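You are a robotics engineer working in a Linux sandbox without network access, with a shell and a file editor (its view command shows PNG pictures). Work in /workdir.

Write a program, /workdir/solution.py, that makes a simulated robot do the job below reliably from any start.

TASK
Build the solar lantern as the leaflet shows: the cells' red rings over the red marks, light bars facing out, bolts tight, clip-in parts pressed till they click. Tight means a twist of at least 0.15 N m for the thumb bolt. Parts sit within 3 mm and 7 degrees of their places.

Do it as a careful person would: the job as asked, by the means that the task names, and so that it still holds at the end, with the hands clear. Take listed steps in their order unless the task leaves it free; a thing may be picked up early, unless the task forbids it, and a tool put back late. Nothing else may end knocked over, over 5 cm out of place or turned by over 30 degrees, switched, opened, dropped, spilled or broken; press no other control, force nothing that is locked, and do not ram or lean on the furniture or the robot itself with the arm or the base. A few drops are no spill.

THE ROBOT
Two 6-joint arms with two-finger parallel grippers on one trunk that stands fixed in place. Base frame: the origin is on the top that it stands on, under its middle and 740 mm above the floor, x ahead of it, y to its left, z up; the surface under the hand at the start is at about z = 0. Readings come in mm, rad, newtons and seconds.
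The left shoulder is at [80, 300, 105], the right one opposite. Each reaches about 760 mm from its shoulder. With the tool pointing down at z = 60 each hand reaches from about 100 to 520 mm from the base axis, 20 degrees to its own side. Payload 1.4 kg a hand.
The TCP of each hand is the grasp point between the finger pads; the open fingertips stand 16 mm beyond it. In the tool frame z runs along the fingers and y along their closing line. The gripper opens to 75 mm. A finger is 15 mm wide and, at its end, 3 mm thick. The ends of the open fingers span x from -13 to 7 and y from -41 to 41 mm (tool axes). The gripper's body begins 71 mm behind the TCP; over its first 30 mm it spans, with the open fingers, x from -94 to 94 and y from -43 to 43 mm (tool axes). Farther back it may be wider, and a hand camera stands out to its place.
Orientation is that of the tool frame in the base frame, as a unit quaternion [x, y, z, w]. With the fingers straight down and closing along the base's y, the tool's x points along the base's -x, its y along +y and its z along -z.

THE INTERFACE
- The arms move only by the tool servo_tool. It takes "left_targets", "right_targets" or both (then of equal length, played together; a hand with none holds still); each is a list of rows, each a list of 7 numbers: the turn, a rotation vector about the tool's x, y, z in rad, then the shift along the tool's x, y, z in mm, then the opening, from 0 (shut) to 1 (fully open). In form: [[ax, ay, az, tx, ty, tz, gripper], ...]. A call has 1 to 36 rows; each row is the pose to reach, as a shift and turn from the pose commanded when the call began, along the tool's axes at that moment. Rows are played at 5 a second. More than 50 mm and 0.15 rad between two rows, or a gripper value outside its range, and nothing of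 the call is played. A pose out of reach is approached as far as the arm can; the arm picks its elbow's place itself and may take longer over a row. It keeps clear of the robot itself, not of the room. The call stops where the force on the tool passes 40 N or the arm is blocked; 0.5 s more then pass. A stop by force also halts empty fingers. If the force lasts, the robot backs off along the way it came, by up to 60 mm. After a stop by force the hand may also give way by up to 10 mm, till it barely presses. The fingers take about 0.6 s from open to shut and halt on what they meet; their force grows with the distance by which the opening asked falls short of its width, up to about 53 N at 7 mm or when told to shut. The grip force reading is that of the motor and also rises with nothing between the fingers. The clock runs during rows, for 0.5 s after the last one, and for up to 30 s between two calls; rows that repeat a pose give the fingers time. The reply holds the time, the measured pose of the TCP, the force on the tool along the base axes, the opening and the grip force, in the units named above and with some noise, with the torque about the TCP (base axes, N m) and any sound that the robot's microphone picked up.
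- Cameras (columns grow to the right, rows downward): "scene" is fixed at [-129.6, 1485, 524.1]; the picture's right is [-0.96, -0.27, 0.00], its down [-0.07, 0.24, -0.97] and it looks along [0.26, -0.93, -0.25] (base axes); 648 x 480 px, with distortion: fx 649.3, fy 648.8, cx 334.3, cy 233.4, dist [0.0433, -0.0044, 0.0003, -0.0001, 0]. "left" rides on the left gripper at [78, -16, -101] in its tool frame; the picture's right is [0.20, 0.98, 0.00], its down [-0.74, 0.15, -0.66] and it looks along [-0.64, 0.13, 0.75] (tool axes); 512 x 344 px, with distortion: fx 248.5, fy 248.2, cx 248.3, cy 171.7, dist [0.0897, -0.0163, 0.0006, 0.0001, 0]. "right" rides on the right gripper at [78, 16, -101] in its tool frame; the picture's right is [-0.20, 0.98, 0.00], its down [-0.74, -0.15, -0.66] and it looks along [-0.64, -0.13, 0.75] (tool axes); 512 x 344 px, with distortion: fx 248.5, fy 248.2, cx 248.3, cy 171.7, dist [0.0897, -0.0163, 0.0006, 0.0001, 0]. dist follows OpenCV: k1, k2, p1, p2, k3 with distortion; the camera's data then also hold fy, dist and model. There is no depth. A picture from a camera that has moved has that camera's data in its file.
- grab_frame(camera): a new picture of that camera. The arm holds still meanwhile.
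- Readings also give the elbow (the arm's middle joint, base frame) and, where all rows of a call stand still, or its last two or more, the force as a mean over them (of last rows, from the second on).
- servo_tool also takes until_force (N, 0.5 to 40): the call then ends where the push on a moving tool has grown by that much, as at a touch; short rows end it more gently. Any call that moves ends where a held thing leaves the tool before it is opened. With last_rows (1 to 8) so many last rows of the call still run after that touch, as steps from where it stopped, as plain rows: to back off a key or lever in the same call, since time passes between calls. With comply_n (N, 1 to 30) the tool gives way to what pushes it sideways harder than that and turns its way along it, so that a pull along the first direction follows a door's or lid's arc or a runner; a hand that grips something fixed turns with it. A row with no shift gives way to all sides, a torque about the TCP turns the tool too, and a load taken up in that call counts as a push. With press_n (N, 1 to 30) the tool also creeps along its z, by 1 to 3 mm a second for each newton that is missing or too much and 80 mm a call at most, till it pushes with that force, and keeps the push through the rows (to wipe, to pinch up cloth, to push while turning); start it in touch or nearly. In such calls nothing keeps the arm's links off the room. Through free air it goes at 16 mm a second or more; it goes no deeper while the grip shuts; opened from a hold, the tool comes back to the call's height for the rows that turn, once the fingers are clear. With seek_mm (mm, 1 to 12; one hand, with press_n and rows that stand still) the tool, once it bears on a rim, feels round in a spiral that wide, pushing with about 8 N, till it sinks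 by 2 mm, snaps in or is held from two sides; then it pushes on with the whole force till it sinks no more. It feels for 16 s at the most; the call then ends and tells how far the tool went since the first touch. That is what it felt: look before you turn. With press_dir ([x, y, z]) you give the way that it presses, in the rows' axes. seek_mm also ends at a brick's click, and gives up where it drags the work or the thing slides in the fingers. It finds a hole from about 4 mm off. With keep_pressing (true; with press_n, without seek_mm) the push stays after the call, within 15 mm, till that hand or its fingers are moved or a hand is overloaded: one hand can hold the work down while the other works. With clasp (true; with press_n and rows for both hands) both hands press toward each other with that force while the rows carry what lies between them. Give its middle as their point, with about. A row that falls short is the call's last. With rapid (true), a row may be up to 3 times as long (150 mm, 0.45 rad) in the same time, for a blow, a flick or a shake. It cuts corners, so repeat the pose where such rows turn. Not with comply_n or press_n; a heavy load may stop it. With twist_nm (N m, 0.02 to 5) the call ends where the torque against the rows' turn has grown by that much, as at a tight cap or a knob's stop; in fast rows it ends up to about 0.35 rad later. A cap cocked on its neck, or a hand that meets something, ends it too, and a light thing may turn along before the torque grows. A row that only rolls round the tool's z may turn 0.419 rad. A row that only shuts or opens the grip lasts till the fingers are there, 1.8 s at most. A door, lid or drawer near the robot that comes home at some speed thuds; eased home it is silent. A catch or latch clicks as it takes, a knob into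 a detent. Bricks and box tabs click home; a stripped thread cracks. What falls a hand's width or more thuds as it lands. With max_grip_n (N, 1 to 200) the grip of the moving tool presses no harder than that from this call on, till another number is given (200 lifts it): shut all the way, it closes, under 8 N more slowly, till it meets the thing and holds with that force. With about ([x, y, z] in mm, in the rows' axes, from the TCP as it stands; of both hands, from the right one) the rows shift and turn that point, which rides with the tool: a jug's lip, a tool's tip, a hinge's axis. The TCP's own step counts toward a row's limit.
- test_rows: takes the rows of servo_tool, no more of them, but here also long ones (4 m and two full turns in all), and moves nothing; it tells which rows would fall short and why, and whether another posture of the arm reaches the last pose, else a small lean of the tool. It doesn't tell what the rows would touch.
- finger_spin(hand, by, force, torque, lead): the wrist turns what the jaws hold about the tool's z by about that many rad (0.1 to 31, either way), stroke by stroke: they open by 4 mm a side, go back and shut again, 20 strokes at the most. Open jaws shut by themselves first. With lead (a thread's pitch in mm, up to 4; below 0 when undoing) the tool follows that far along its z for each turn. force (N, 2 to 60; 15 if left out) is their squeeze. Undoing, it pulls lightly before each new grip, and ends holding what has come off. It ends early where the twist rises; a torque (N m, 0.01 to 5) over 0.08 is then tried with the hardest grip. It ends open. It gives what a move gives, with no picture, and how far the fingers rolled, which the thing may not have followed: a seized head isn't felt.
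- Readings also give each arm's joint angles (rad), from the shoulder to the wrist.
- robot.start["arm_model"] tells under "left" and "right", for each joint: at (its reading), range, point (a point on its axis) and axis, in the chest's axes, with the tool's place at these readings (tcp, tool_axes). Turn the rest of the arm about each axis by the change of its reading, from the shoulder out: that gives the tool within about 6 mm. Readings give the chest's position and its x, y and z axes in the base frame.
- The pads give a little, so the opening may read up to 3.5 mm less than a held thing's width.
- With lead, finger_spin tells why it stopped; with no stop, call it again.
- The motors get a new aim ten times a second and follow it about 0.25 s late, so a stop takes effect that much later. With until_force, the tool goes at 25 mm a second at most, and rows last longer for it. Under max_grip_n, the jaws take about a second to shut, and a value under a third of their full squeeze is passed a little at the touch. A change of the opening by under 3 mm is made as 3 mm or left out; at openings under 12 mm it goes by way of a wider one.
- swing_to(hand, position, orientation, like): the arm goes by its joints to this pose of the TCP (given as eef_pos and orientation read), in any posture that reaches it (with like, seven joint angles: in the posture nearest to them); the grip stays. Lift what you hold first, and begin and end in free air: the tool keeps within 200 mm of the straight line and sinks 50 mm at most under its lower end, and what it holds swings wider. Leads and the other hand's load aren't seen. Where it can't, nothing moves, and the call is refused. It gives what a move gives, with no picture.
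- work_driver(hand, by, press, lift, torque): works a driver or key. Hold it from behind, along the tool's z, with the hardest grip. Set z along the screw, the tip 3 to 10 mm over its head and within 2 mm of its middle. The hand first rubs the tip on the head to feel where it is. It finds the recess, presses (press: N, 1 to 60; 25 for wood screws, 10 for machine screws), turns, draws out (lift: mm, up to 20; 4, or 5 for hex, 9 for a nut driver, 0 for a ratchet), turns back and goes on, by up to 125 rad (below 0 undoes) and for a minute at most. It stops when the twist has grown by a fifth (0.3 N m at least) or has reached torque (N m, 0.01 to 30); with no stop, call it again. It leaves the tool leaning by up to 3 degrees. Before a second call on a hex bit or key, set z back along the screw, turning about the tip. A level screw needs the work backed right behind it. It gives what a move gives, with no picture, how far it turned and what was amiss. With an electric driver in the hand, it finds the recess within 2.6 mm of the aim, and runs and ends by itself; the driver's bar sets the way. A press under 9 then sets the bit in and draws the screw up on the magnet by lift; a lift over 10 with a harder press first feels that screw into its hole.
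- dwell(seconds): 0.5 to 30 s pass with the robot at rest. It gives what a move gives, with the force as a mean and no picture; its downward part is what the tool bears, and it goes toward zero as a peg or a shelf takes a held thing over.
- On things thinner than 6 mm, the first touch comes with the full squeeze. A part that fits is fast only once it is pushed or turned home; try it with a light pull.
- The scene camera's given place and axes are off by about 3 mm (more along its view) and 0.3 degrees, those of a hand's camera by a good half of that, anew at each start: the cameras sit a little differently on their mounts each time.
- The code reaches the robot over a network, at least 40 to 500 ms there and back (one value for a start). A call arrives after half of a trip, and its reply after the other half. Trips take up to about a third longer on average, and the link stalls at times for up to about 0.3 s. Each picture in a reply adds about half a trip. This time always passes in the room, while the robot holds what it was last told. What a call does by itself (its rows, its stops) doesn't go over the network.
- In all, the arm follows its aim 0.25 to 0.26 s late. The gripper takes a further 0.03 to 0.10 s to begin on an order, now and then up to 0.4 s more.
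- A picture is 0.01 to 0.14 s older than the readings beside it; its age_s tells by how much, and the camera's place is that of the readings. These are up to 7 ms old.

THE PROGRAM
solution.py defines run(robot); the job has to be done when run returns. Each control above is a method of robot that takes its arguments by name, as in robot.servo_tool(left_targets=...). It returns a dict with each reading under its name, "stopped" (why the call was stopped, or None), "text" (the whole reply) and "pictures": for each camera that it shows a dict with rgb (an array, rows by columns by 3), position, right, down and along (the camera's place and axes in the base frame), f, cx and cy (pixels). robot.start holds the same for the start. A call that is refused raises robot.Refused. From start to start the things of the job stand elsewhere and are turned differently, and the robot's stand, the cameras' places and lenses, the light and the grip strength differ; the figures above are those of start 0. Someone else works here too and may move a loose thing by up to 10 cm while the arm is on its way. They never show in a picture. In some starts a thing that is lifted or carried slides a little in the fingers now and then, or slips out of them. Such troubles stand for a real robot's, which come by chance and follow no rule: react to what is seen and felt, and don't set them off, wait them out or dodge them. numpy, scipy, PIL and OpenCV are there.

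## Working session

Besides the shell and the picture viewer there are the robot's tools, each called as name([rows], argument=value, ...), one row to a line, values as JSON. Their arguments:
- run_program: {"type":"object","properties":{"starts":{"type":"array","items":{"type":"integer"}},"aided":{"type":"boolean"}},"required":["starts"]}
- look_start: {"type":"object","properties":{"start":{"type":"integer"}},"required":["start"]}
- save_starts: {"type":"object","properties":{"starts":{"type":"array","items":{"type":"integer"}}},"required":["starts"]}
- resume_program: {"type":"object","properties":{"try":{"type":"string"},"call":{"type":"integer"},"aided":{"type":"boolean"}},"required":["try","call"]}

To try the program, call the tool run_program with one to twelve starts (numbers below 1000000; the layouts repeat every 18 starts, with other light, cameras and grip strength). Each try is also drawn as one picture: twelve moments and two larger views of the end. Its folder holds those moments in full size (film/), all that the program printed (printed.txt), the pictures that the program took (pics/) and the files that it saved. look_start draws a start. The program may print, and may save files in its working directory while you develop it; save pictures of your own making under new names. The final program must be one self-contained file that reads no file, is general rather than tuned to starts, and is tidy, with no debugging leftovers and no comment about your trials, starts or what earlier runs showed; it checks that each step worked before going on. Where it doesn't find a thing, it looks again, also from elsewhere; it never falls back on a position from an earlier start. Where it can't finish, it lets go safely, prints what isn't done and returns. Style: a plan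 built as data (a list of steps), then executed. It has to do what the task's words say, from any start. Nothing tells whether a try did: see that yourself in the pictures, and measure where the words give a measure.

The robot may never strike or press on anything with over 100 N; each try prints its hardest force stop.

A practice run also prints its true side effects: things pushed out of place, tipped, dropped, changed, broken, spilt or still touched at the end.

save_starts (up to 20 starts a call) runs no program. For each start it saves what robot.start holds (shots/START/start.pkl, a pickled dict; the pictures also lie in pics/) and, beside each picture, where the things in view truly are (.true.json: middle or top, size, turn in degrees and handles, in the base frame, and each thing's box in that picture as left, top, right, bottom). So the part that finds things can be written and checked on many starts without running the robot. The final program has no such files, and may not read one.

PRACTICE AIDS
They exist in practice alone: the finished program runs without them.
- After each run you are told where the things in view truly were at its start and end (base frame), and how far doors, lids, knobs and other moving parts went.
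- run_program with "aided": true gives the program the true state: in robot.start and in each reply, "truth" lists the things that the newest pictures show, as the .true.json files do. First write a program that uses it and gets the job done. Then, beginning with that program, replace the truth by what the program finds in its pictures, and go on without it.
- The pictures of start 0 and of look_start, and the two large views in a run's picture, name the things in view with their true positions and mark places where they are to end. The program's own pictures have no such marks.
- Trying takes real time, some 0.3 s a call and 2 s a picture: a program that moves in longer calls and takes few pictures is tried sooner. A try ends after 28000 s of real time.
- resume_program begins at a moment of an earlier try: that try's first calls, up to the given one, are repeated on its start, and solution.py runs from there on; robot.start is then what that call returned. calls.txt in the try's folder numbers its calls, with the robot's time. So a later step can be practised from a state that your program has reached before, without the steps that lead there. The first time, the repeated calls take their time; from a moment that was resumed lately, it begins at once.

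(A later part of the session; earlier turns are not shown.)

View /tmp/a.png

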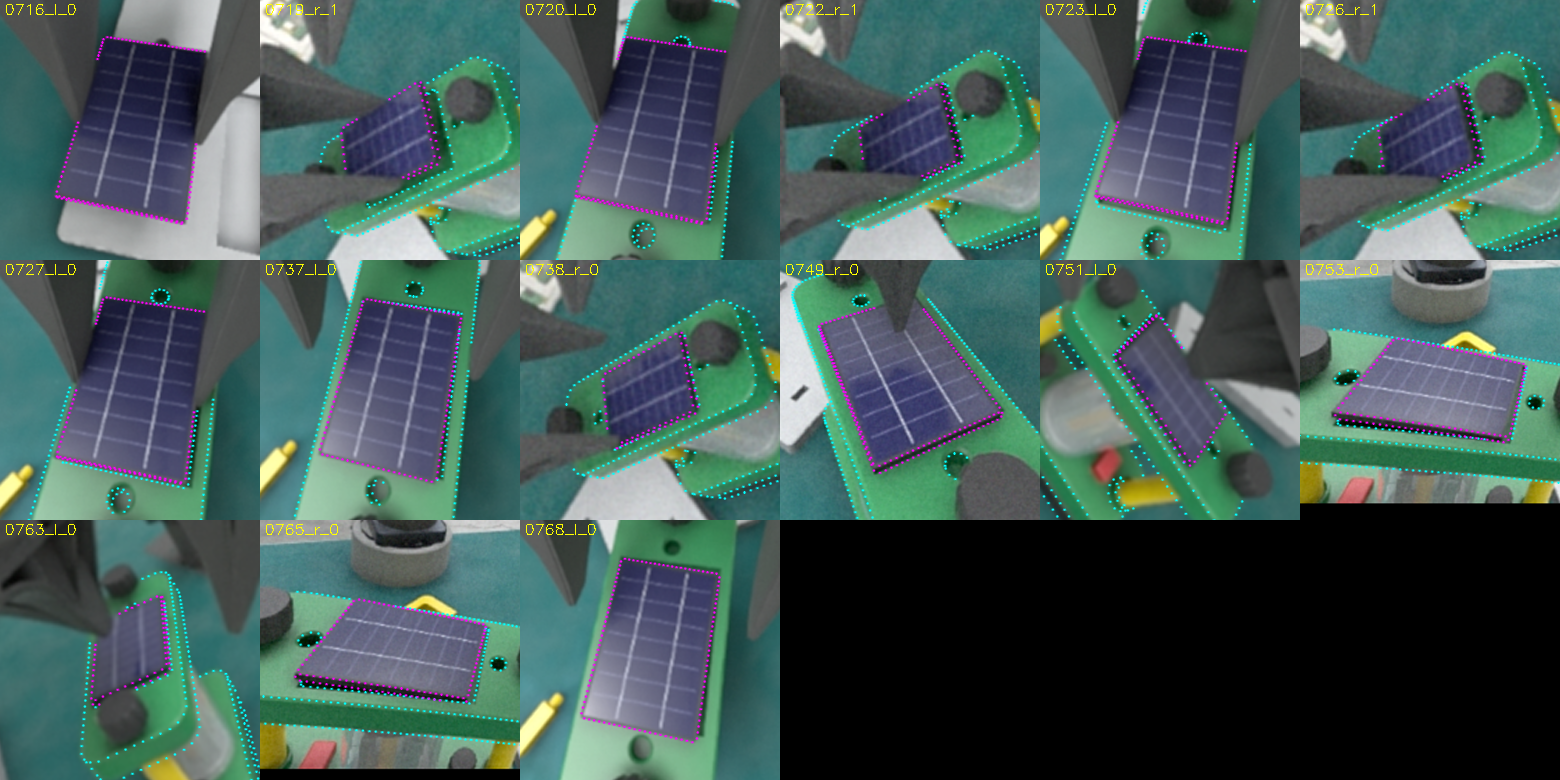

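```bash
cd /workdir; ls; wc -l src/*; ls dev; ls runs | tail -30
```

```text
__pycache__
bak
dev
pics
runs
shots
solution.py
src
start0
   107 src/10_geom.py
   235 src/20_solids.py
   286 src/30_vision.py
   110 src/35_parts.py
   111 src/40_kinematics.py
   132 src/45_belief.py
   207 src/50_arm.py
   306 src/55_eyes.py
    76 src/57_clutter.py
   221 src/60_room.py
   272 src/65_grasps.py
    56 src/67_meetings.py
   218 src/70_bench.py
   177 src/75_hands.py
    40 src/78_sites.py
    25 src/80_plan.py
   193 src/83_fitting.py
   107 src/84_screwing.py
   271 src/85_build.py
     9 src/90_run.py
  3159 total
all.py
b5.pkl
base0.py
cl.py
dbg.py
ds.py
ed.py
lg.sh
m1.py
mk.sh
ov.py
pecks.py
raw.py
rec.py
sheet.py
t_find.py
t_plan.py
t_site.py
tools.py
x_base.py
x_bolt.py
x_ho.py
x_land.py
x_run.py
x_survey.py
023_start10
023_start2
023_start3
023_start4
023_start5
023_start6
023_start7
023_start8
023_start9
024_start0
024_start11
024_start12
024_start13
024_start14
024_start15
024_start16
024_start17
024_start7
024_start9
025_start0
026_start1
026_start11
026_start12
026_start13
026_start14
026_start15
026_start16
026_start17
026_start2
026_start9
```

```bash
cd /workdir; cat src/85_build.py src/83_fitting.py
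```

```text
# ---------------------------------------------------------------- the build

TALL_KINDS = ('bar', 'pillar', 'bolt', 'handle')  # they cannot be left standing on the bench


class Builder(Hands):
    def __init__(self, robot):
        super().__init__(robot)
        self.foot = self.one('foot')
        self.placed = {'foot': (self.foot, UPRIGHT)}
        self.setbacks = Counter()

    def lose(self, thing):
        super().lose(thing)
        self.placed = {name: entry for name, entry in self.placed.items() if entry[0] is not thing or thing is self.foot}

    def seat_of(self, step):
        """A cell is turned so that its ring comes over the mark in its pocket."""
        turned = step.kind == 'cell' and any(x < CELL_X and y == step.seat[1, 3] for x, y in self.marks)
        return step.seat @ HALF_TURN if turned else step.seat

    def goal(self, step):
        host, seat = self.placed[step.host]
        return host.pose() @ inv(seat) @ self.seat_of(step)

    def anchors(self, step):
        names = dict.fromkeys(['foot', 'deck', 'roof', step.host])
        return [self.placed[name][0] for name in names if name in self.placed and self.placed[name][0].kind != 'bolt']

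    def see_lantern(self, view, step):
        """Follows the lantern by the parts of it that matter for a step."""
        self.foot.loosen(level_doubt(self.foot.pose(), 0.6, 0.02, 0.02, 0.5))
        anchors = self.anchors(step)
        before = view.scene(self.foot, [thing for thing in self.things if self.root_of(thing) is not self.foot])[1:]
        plain = any(view.shows(apply(thing.pose(), thing.shape.skin), before).mean() > 0.6 for thing in anchors)
        for shaken in (0, 1):
            self.foot.loosen(shaken * level_doubt(self.foot.pose(), 6, 0.02, 0.02, 5))
            scores = [score for thing in anchors for score in [self.eyes.observe(view, thing, 0.42)] if score is not None]
            if not plain or max(scores, default=1) > 0.42:
                return
        self.lose(self.foot)
        raise Setback('the lantern is not where it was')

    def rate_sites(self, steps):
        """Poses for the foot, with the costs of doing the steps there."""
        lantern = self.family(self.foot)
        places = [(x, y) for x in range(150, 431, 28) for y in range(-180, 331, 34)]
        sites, costs = free_spots(self.room(*lantern), self.foot.shape, UPRIGHT, places, range(0, 360, 20))
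        keep = np.argsort(costs + norm(sites[:, :2, 3] - (230, 0)) / 40)[:360]
        sites, costs = np.r_[[self.foot.pose()], sites[keep]], np.r_[0, costs[keep]]
        costs += sum(np.maximum(200 - norm(sites[:, :2, 3] - arm.base[:2, 3]), 0) for arm in self.arms) / 4
        scene = [(thing.shape, inv(self.foot.pose()) @ thing.pose()) for thing in lantern]
        gone = list(lantern)
        for step in (step for step in steps if isinstance(step, Step)):
            part = next((thing for thing in self.things if thing.kind == step.kind and thing not in gone), None)
            gone.append(part)
            if part.known and step.kind not in ('knob', 'core', 'globe', 'disc', 'pillar'):
                grasps, least = some_grasps(step.kind), np.inf
                pick = Pick(self.room(*gone), step.kind, part.pose(), self.lift_of(part))
                for arm in self.arms:
                    picks = end_costs(pick, arm, grasps)
                    if step.kind in ('stopper', 'handle'):
                        rest = lying(part.shape, LAYS.get(step.kind, part.looks.rests)[0])
                        picks = np.minimum(picks, REGRASP + table_grasps(arm, step.kind, grasps, rest))
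                    if step.kind != 'stopper':
                        picks = np.minimum(picks, HANDOVER)
                    least = np.minimum(least, spot_costs(arm, step.kind, grasps, grasps.cost + picks, sites, self.seat_of(step),
                                                         scene, step.entry + 12, min(step.drop, 16)))
                costs = costs + np.minimum(least, 40)
            scene = scene + [(part.shape, step.seat)]
        return sites, costs

    def set_down(self, part, goal):
        """Moves a part to another place on the bench."""
        place = Place(self.room(*self.family(part)), part.kind, [goal], 22, 0)
        move = plan_move(self.arms, grasps_of(part.kind), self.pick_of(part), place)
        if not move:
            return False
        self.take(part, move)
        self.lay_down(move)
        return True

    def lay_down(self, move):
        arm, part = move.arm, move.arm.held
        goal = move.place.tool @ inv(move.hold)
        goal = goal @ nearest_twin(part.kind, goal, move.place.tool @ part.local)
        if not self.travel(arm, arm.joints_for(raised(goal @ inv(part.local), 22))):
            raise Setback(f'no way to lay the {part.kind} down')
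        self.see_held(self.snap(arm), part)
        arm.slide_to(raised(goal @ inv(part.local), 4), 6)
        arm.slide_to(raised(goal @ inv(part.local), -1.5), 2, free=False)
        part.lay(settled(part.shape, part.pose()), 2, 3)
        part.tried = []
        self.let_go(arm, move.place.opening, move.back)
        self.see_lying(self.snap(arm), part)

    def put_aside(self, arm):
        """Lays what a hand holds on a free spot of the bench, in a way that its grip allows."""
        part, room = arm.held, self.room(*self.family(arm.held))
        ways = [*LAYS.get(part.kind, ()), *part.looks.rests, UPRIGHT]
        for (clear, drop), way in itertools.product(((18, 0), (10, 6), (6, 24)), ways + [way @ HALF_TURN for way in ways]):
            lay = lying(part.shape, way)
            frames, costs = free_spots(room, part.shape, lay, SPARE_PLACES, range(0, 360, 30), clear)
            rows = np.argsort(costs + norm(frames[:, :2, 3] - arm.base[:2, 3] - (260, 0)) / 150)
            for batch in np.array_split(frames[rows[:240]], 4) if len(rows) > 4 else ():
                move = self.plan_held(arm, Place(room, part.kind, batch @ lay, 22 + drop, drop))
                if move:
                    return self.lay_down(move)
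        raise Trouble(f'there is no place to put the {part.kind} down')

    def free_hands(self):
        for arm in self.arms:
            if arm.held:
                self.put_aside(arm)

    def stand_foot(self, steps):
        self.free_hands()
        sites, costs = self.rate_sites(steps)
        costs[0] -= 4
        for row in np.argsort(costs)[:12]:
            if row == 0 or self.set_down(self.foot, sites[row]):
                return

    def relay(self, part, step, direct):
        """Lays a part down elsewhere or on another face, so that a hand can take it the way that its step needs.

        If that cannot be done directly, the part is first laid where more grasps are possible."""
        grasps = some_grasps(part.kind)
        pick, place = self.pick_of(part), self.place_of(step, part)
        picks, places = (np.array([grasps.cost + end_costs(end, arm, grasps) for arm in self.arms]) for end in (pick, place))
        lays = [lying(part.shape, way) for way in LAYS.get(part.kind, part.looks.rests[:1])]
        if direct:
            return any(self.set_down(part, goal) for goal in self.waystations(part, grasps, lays, picks, places, place))
        onward = np.full(len(grasps.cost), np.inf)
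        for lay in lays:
            last = table_grasps(self.arms[0], part.kind, grasps, settled(part.shape, lay)) + places.min(0)
            onward = np.minimum(onward, table_grasps(self.arms[0], part.kind, grasps, lay) + last.min())
        now = settled(part.shape, pose(part.pose()[:3, :3]))
        onward[np.isfinite(picks).any(0)] = np.inf
        return any(self.set_down(part, goal) for goal in self.waystations(part, grasps, [now], picks, [grasps.cost + onward] * 2))

    def waystations(self, part, grasps, lays, picks, places, place=None):
        """Poses on the bench that suit both the grasps that bring a part and those that take it on, the best first."""
        room, options = self.room(part), []
        for number, lay in enumerate(lays):
            frames, costs = free_spots(room, part.shape, lay, SPARE_PLACES, range(0, 360, 30), 18)
            rows = np.argsort(costs + norm(frames[:, :2, 3] - part.middle()[:2]) / 300)[:360]
            frames, costs = frames[rows], costs[rows] + number ** 2
            for end, way in ((picks, lay), (places, settled(part.shape, lay))):
                costs += np.min([spot_costs(arm, part.kind, grasps, own, frames, way, [], 22)
                                 for arm, own in zip(self.arms, end)], 0)
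            options += [(cost, frame @ lay) for cost, frame in zip(costs, frames) if np.isfinite(cost)]
        for _, goal in sorted(options, key=lambda option: option[0])[:40]:
            pick = Pick(room, part.kind, settled(part.shape, goal), 22)
            onward = grasps._replace(cost=np.min(places, 0))
            if plan_move(self.arms, onward, pick, place):
                yield goal

    def place_of(self, step, part):
        return Place(self.room(part), step.kind, [self.goal(step)], step.entry + 12, step.drop)

    def plan_step(self, step):
        """The best part for a step and the way to bring it; a part that has left its holder comes first."""
        parts = [part for part in self.things if part.kind == step.kind and not part.built]
        if not any(part.known for part in parts) and not any(self.locate(self.root_of(part)) for part in parts):
            raise Trouble(f'the {step.kind} is not to be found')
        parts = [part for part in parts if part.known]
        parts = [part for part in parts if self.root_of(part).kind not in SEATS] or parts
        best = parts[0], None
        for part in parts:
            limit = best[1].cost - 0.5 if best[1] else np.inf
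            move = plan_move(self.arms, grasps_of(step.kind), self.pick_of(part), self.place_of(step, part), limit)
            best = (part, move) if move else best
        return best

    def plan_giving(self, part, step):
        """A way to take a part so that it comes to its place by being handed over once, or else twice."""
        pick, place = self.pick_of(part), self.place_of(step, part)
        gives, takes = ({arm: grasps_for(end, arm, part.kind) for arm in self.arms} for end in (pick, place))
        for twice, arm in itertools.product((False, True), self.arms):
            onward = giving_grasps(arm.other, part.kind, takes[arm]) if twice else takes[arm.other]
            for row, _ in meetings(self.room(part), arm, part.kind, gives[arm], onward)[:3]:
                move = plan_move([arm], Grasps(*[column[[row]] for column in gives[arm]]), pick, None)
                if move:
                    return move
        return None

    def pass_on(self, arm, step):
        """Gets a held part into a grip that suits its step, by handing it over once or twice. Gives the move, or None."""
        part, place = arm.held, self.place_of(step, arm.held)
        move = self.hand_over(arm, grasps_for(place, arm.other, part.kind), place)
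        if not move:
            takes = grasps_for(place, arm, part.kind)
            move = self.hand_over(arm, giving_grasps(arm.other, part.kind, takes)) and self.hand_over(arm.other, takes, place)
        return move

    def fetch(self, step):
        """Gets a part for a step into a hand, in a grip that suits the step. Gives the move."""
        for arm in self.arms:
            if arm.held and arm.held.kind == step.kind:
                arm.chances -= 1
                move = arm.chances >= 0 and self.plan_held(arm, self.place_of(step, arm.held))
                move = move or (step.kind in TALL_KINDS and self.pass_on(arm, step))
                if move:
                    return move
                break
        for _ in range(5):
            self.free_hands()
            part, move = self.plan_step(step)
            if move:
                self.take(part, move)
                return move
            if self.relay(part, step, direct=True):
                continue
            move = self.plan_giving(part, step)
            if move:
                self.take(part, move)
                move = self.pass_on(move.arm, step)
                if move:
                    return move
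            elif not self.relay(part, step, direct=False):
                break
        raise Trouble(f'no hand can bring the {step.kind} to its place')

    def do(self, step):
        if isinstance(step, Tighten):
            Screwing(self, step).run()
        else:
            Fitting(self, step, self.fetch(step)).run()

    def recover(self):
        """Looks for whatever has been lost."""
        for thing in self.things:
            if not thing.known and thing.parent is None and not thing.sought:
                self.locate(thing)
                thing.sought = True
        if not self.foot.known and not self.locate(self.foot):
            raise Trouble('the foot is not to be found')

    def attempt(self, name, action, *arguments):
        """Tells whether an action went through without a setback."""
        if self.setbacks[name] > 8:
            raise Trouble(f'{name} failed time after time')
        try:
            self.recover()
            action(*arguments)
        except Setback as setback:
            print(f'{name}: {setback}; trying again', flush=True)
            self.setbacks[name] += 1
            return False
        return True

    def undone(self, plan):
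        return [step for step in plan if step.name not in self.placed]

    def build(self, plan):
        self.survey()
        while not self.attempt('standing the foot', self.stand_foot, plan):
            pass
        while steps := self.undone(plan):
            self.attempt(steps[0].name, self.do, steps[0])

    def stand_back(self):
        """Lays down what the hands still hold, and takes them clear."""
        for arm in self.arms:
            with contextlib.suppress(Setback, Trouble):
                if arm.held:
                    self.put_aside(arm)
        for arm in 2 * self.arms:
            with contextlib.suppress(Setback):
                self.park(arm)
# ---------------------------------------------------------------- fitting a held part

SEARCH = [0.55 * np.sqrt(k) * np.array([np.cos(2.4 * k), np.sin(2.4 * k)]) for k in range(15)]
LET_GO = spread_of(0.7, 0.7, 3, 2, 2, 2)
FELT_KINDS = ('stopper', 'knob')  # too small for the hand's own camera to tell how far out they sit


class Fitting:
    """A held part on its way into its seat. Heights are those of the part over its seat."""

    def __init__(self, builder, step, move):
        self.builder, self.step, self.move = builder, step, move
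        self.arm, self.part = move.arm, move.arm.held
        self.clicks_before = builder.clicks()
        self.twin = nearest_twin(step.kind, builder.goal(step), move.place.tool @ self.part.local)
        self.host = builder.placed[step.host][0]
        self.seat = inv(self.host.pose()) @ self.goal()
        self.aloft = move.place.extra > step.clip + 4  # the fingers have no room to lead the part all the way

    def goal(self):
        return self.builder.goal(self.step) @ self.twin

    def tool(self, height, aside=(0, 0)):
        return shift(*aside, height) @ self.goal() @ inv(self.part.local)

    def offset(self):
        return self.part.pose()[:3, 3] - self.goal()[:3, 3]

    def clicked(self):
        return self.step.clip > 0 and self.builder.clicks() > self.clicks_before

    def doubt(self):
        """How unsure the place of the part over its seat is, sideways, in mm."""
        rows = self.part.pose()[:2, :3]
        doubt = self.builder.belief.doubt(self.part, self.host)[:3, :3]
        return np.sqrt(np.linalg.eigvalsh(rows @ doubt @ rows.T)[-1])

    def sight(self, helper):
        """Looks at the part and at the lantern with both hands' cameras."""
        builder, arm, part = self.builder, self.arm, self.part
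        view = builder.snap(arm)
        for each in (view, helper) if helper else (view,):
            builder.see_lantern(each, self.step)
        builder.see_held(view, part, helper)
        slid = twist_of(part.local @ arm.hold)
        if builder.read_details([view, helper or view], part) or norm(slid[:3]) > 5 or abs(slid[4]) > 8 * DEG:
            self.withdraw()
            raise Setback(f'the {part.kind} does not lie in the fingers as planned')

    def withdraw(self):
        self.arm.slide_to(raised(self.arm.hand.pose(), max(self.step.entry + 12 - self.offset()[2], 1)), 5)

    def approach(self):
        builder, arm, step, part = self.builder, self.arm, self.step, self.part
        if not builder.travel(arm, arm.joints_for(self.tool(step.entry + 12))):
            raise Setback('no way to the lantern')
        end = spread_over(part.shape.skin[part.shape.skin[:, 2] < part.shape.low[2] + 50], 20)
        eyes = [arm.camera.pose()[:3, 3]]
        for _ in range(3):
            points = np.vstack([apply(part.pose(), end), apply(raised(self.goal(), step.entry - 10), end)])
            self.sight(builder.view_of(arm.other, points, pitch=30, unlike=eyes, facing=part.facing()))
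            eyes = eyes[1:] + [arm.other.camera.pose()[:3, 3]]
            if self.doubt() < 0.8:
                break
        arm.slide_to(self.tool(step.entry + 4), 4)
        self.sight(builder.snap(arm.other))

    def lower(self, aside, lowest):
        """Lets the part down in short strokes till it bears on something. Gives its height there."""
        height = self.offset()[2]
        while True:
            self.arm.slide_to(self.tool(max(height - 8.5, lowest - (3.5 if self.aloft else 5)), aside), 2.2, free=False)
            before, height = height, self.offset()[2]
            if height <= lowest or height > before - 5:
                return height

    def feel(self):
        """Sets the part on the rim beside its seat, which tells how it sits in the fingers."""
        belief, part, entry = self.builder.belief, self.part, self.step.entry
        aside = 4.5 * self.builder.foot.pose()[:2, 1]
        self.arm.slide_to(self.tool(entry + 5, aside), 3)
        miss = entry - self.lower(aside, entry - 6)
        if abs(miss) < 5:
            up, ray = part.pose()[2, :3], unit(apply(inv(part.pose()), self.arm.camera.pose()[:3, 3]))
            part.loosen(block_diag(miss ** 2 * np.outer(ray, ray), np.zeros((3, 3))))
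            belief.learn(part, self.host, inv(self.host.pose()) @ raised(part.pose(), miss),
                         block_diag(np.outer(up, up) / 0.7 ** 2, np.zeros((3, 3))))
        self.arm.slide_to(raised(self.arm.hand.pose(), 5), 3)

    def astray(self):
        """A bar can go down outside its slot without meeting anything."""
        return self.step.kind == 'bar' and self.offset() @ self.part.facing() > 1.3

    def insert(self):
        """Tries one spot after another, wherever the part catches, till it is down as far as it goes without force."""
        step, arm = self.step, self.arm
        lowest = max(self.move.place.extra, step.clip)
        lowest += np.clip((step.entry - lowest) / 2, 1.5, 4 if step.clip or self.aloft else 2.5)
        caught, drift = step.entry, np.zeros(2)
        self.part.homes.append((self.host, self.seat))
        if step.kind in FELT_KINDS:
            self.feel()
        for count, spot in enumerate(SEARCH):
            aside = spot - np.clip(drift, -2, 2)
            arm.slide_to(self.tool(caught + 2.5, aside), 3)
            if count % 4 == 3:
                self.sight(self.builder.snap(arm.other))
            arm.home_on(self.tool(caught + 2.5, aside), 0.6, 1)
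            caught = self.lower(aside, lowest)
            drift = 0.6 * drift + 0.2 * (self.offset()[:2] - aside)
            if self.astray():
                caught = step.entry
            elif caught <= lowest or self.clicked():
                return
        self.withdraw()
        raise Setback(f'the {step.kind} does not go in')

    def hover(self):
        """Where the fingers cannot lead a part into its seat, they hold it over it, just clear of touching."""
        height, aside = self.lower((0, 0), 0) + 1.5, np.zeros(2)
        self.arm.slide_to(self.tool(height + 1), 2)
        self.sight(self.builder.snap(self.arm.other))
        for count in range(24):
            if norm(self.offset()[:2]) < 0.45 + 0.025 * count and -1 < self.offset()[2] - height < 2:
                break
            self.arm.slide_to(self.tool(height + 5, aside), 3)
            self.arm.slide_to(self.tool(height + 0.3, aside), 2, free=False)
            aside -= 0.35 * self.offset()[:2]

    def release(self):
        builder, step, arm, part, move = self.builder, self.step, self.arm, self.part, self.move
        if step.press and move.place.extra <= 0.7 * step.clip:
            for force in (step.press, step.press + 6) if step.clip else (step.press,):
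                if not self.clicked():
                    builder.push(arm, force, apply(part.local, part.shape.low * EZ))
        part.put(self.host, self.seat, LET_GO)
        builder.let_go(arm, move.place.opening, move.back)

    def inspect(self, afresh):
        """Looks at the part where it should sit, from elsewhere too if need be. Tells whether it was seen."""
        builder, part = self.builder, self.part
        arms = [self.arm, self.arm.other]
        eyes, scores = [arm.camera.pose()[:3, 3] for arm in arms if afresh], [0]
        for count, arm in enumerate(2 * arms):
            points = apply(part.pose(), spread_over(part.shape.skin, 30))
            stay = count < 2 and not afresh
            view = builder.snap(arm) if stay else builder.view_of(arm, points, pitch=35, unlike=eyes, facing=part.facing())
            if view:
                eyes.append(view.camera()[:3, 3])
                try:
                    builder.see_lantern(view, self.step)
                    scores.append(builder.eyes.observe(view, part, 0.38) or 0)
                except Setback:
                    builder.recover()
            if count and max(scores) > 0.5:
                break
        return max(scores) > 0.38

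    def misfit(self):
        """How far the part is beside its seat, and how high over it at the most."""
        shifts = apply(self.part.pose(), self.part.shape.skin) - apply(self.goal(), self.part.shape.skin)
        return norm(self.offset()[:2]), max(self.offset()[2], 0.7 * shifts[:, 2].max())

    def secure(self):
        """Presses the part till it clicks or sits. If two looks show it askew, it has to be taken up again."""
        builder, step, part = self.builder, self.step, self.part
        pokes, doubted = 0, False
        while not self.clicked():
            seen = self.inspect(doubted)
            beside, over = self.misfit()
            if seen and beside < 2.8 and over < 2.4 and not step.clip:
                return
            if seen and step.press and pokes < 3 and beside < (2.1 if step.clip else 4) - 0.5 * pokes:
                builder.poke(apply(part.pose(), part.shape.high * EZ), step.press + 4 * pokes)
                part.loosen(LET_GO)
                pokes += 1
            elif not doubted:
                part.put(self.host, self.seat, 2 * LET_GO)
                doubted = True
            elif seen:
                raise Setback(f'the {part.kind} does not sit right')
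            else:
                builder.lose(part)
                raise Setback(f'the {part.kind} is not in its place')
        part.put(self.host, self.seat, IN_SEAT)

    def run(self):
        self.approach()
        self.hover() if self.move.place.extra > self.step.entry else self.insert()
        self.release()
        self.secure()
        self.part.built = True
        self.builder.placed[self.step.name] = self.part, self.builder.seat_of(self.step) @ self.twin
```

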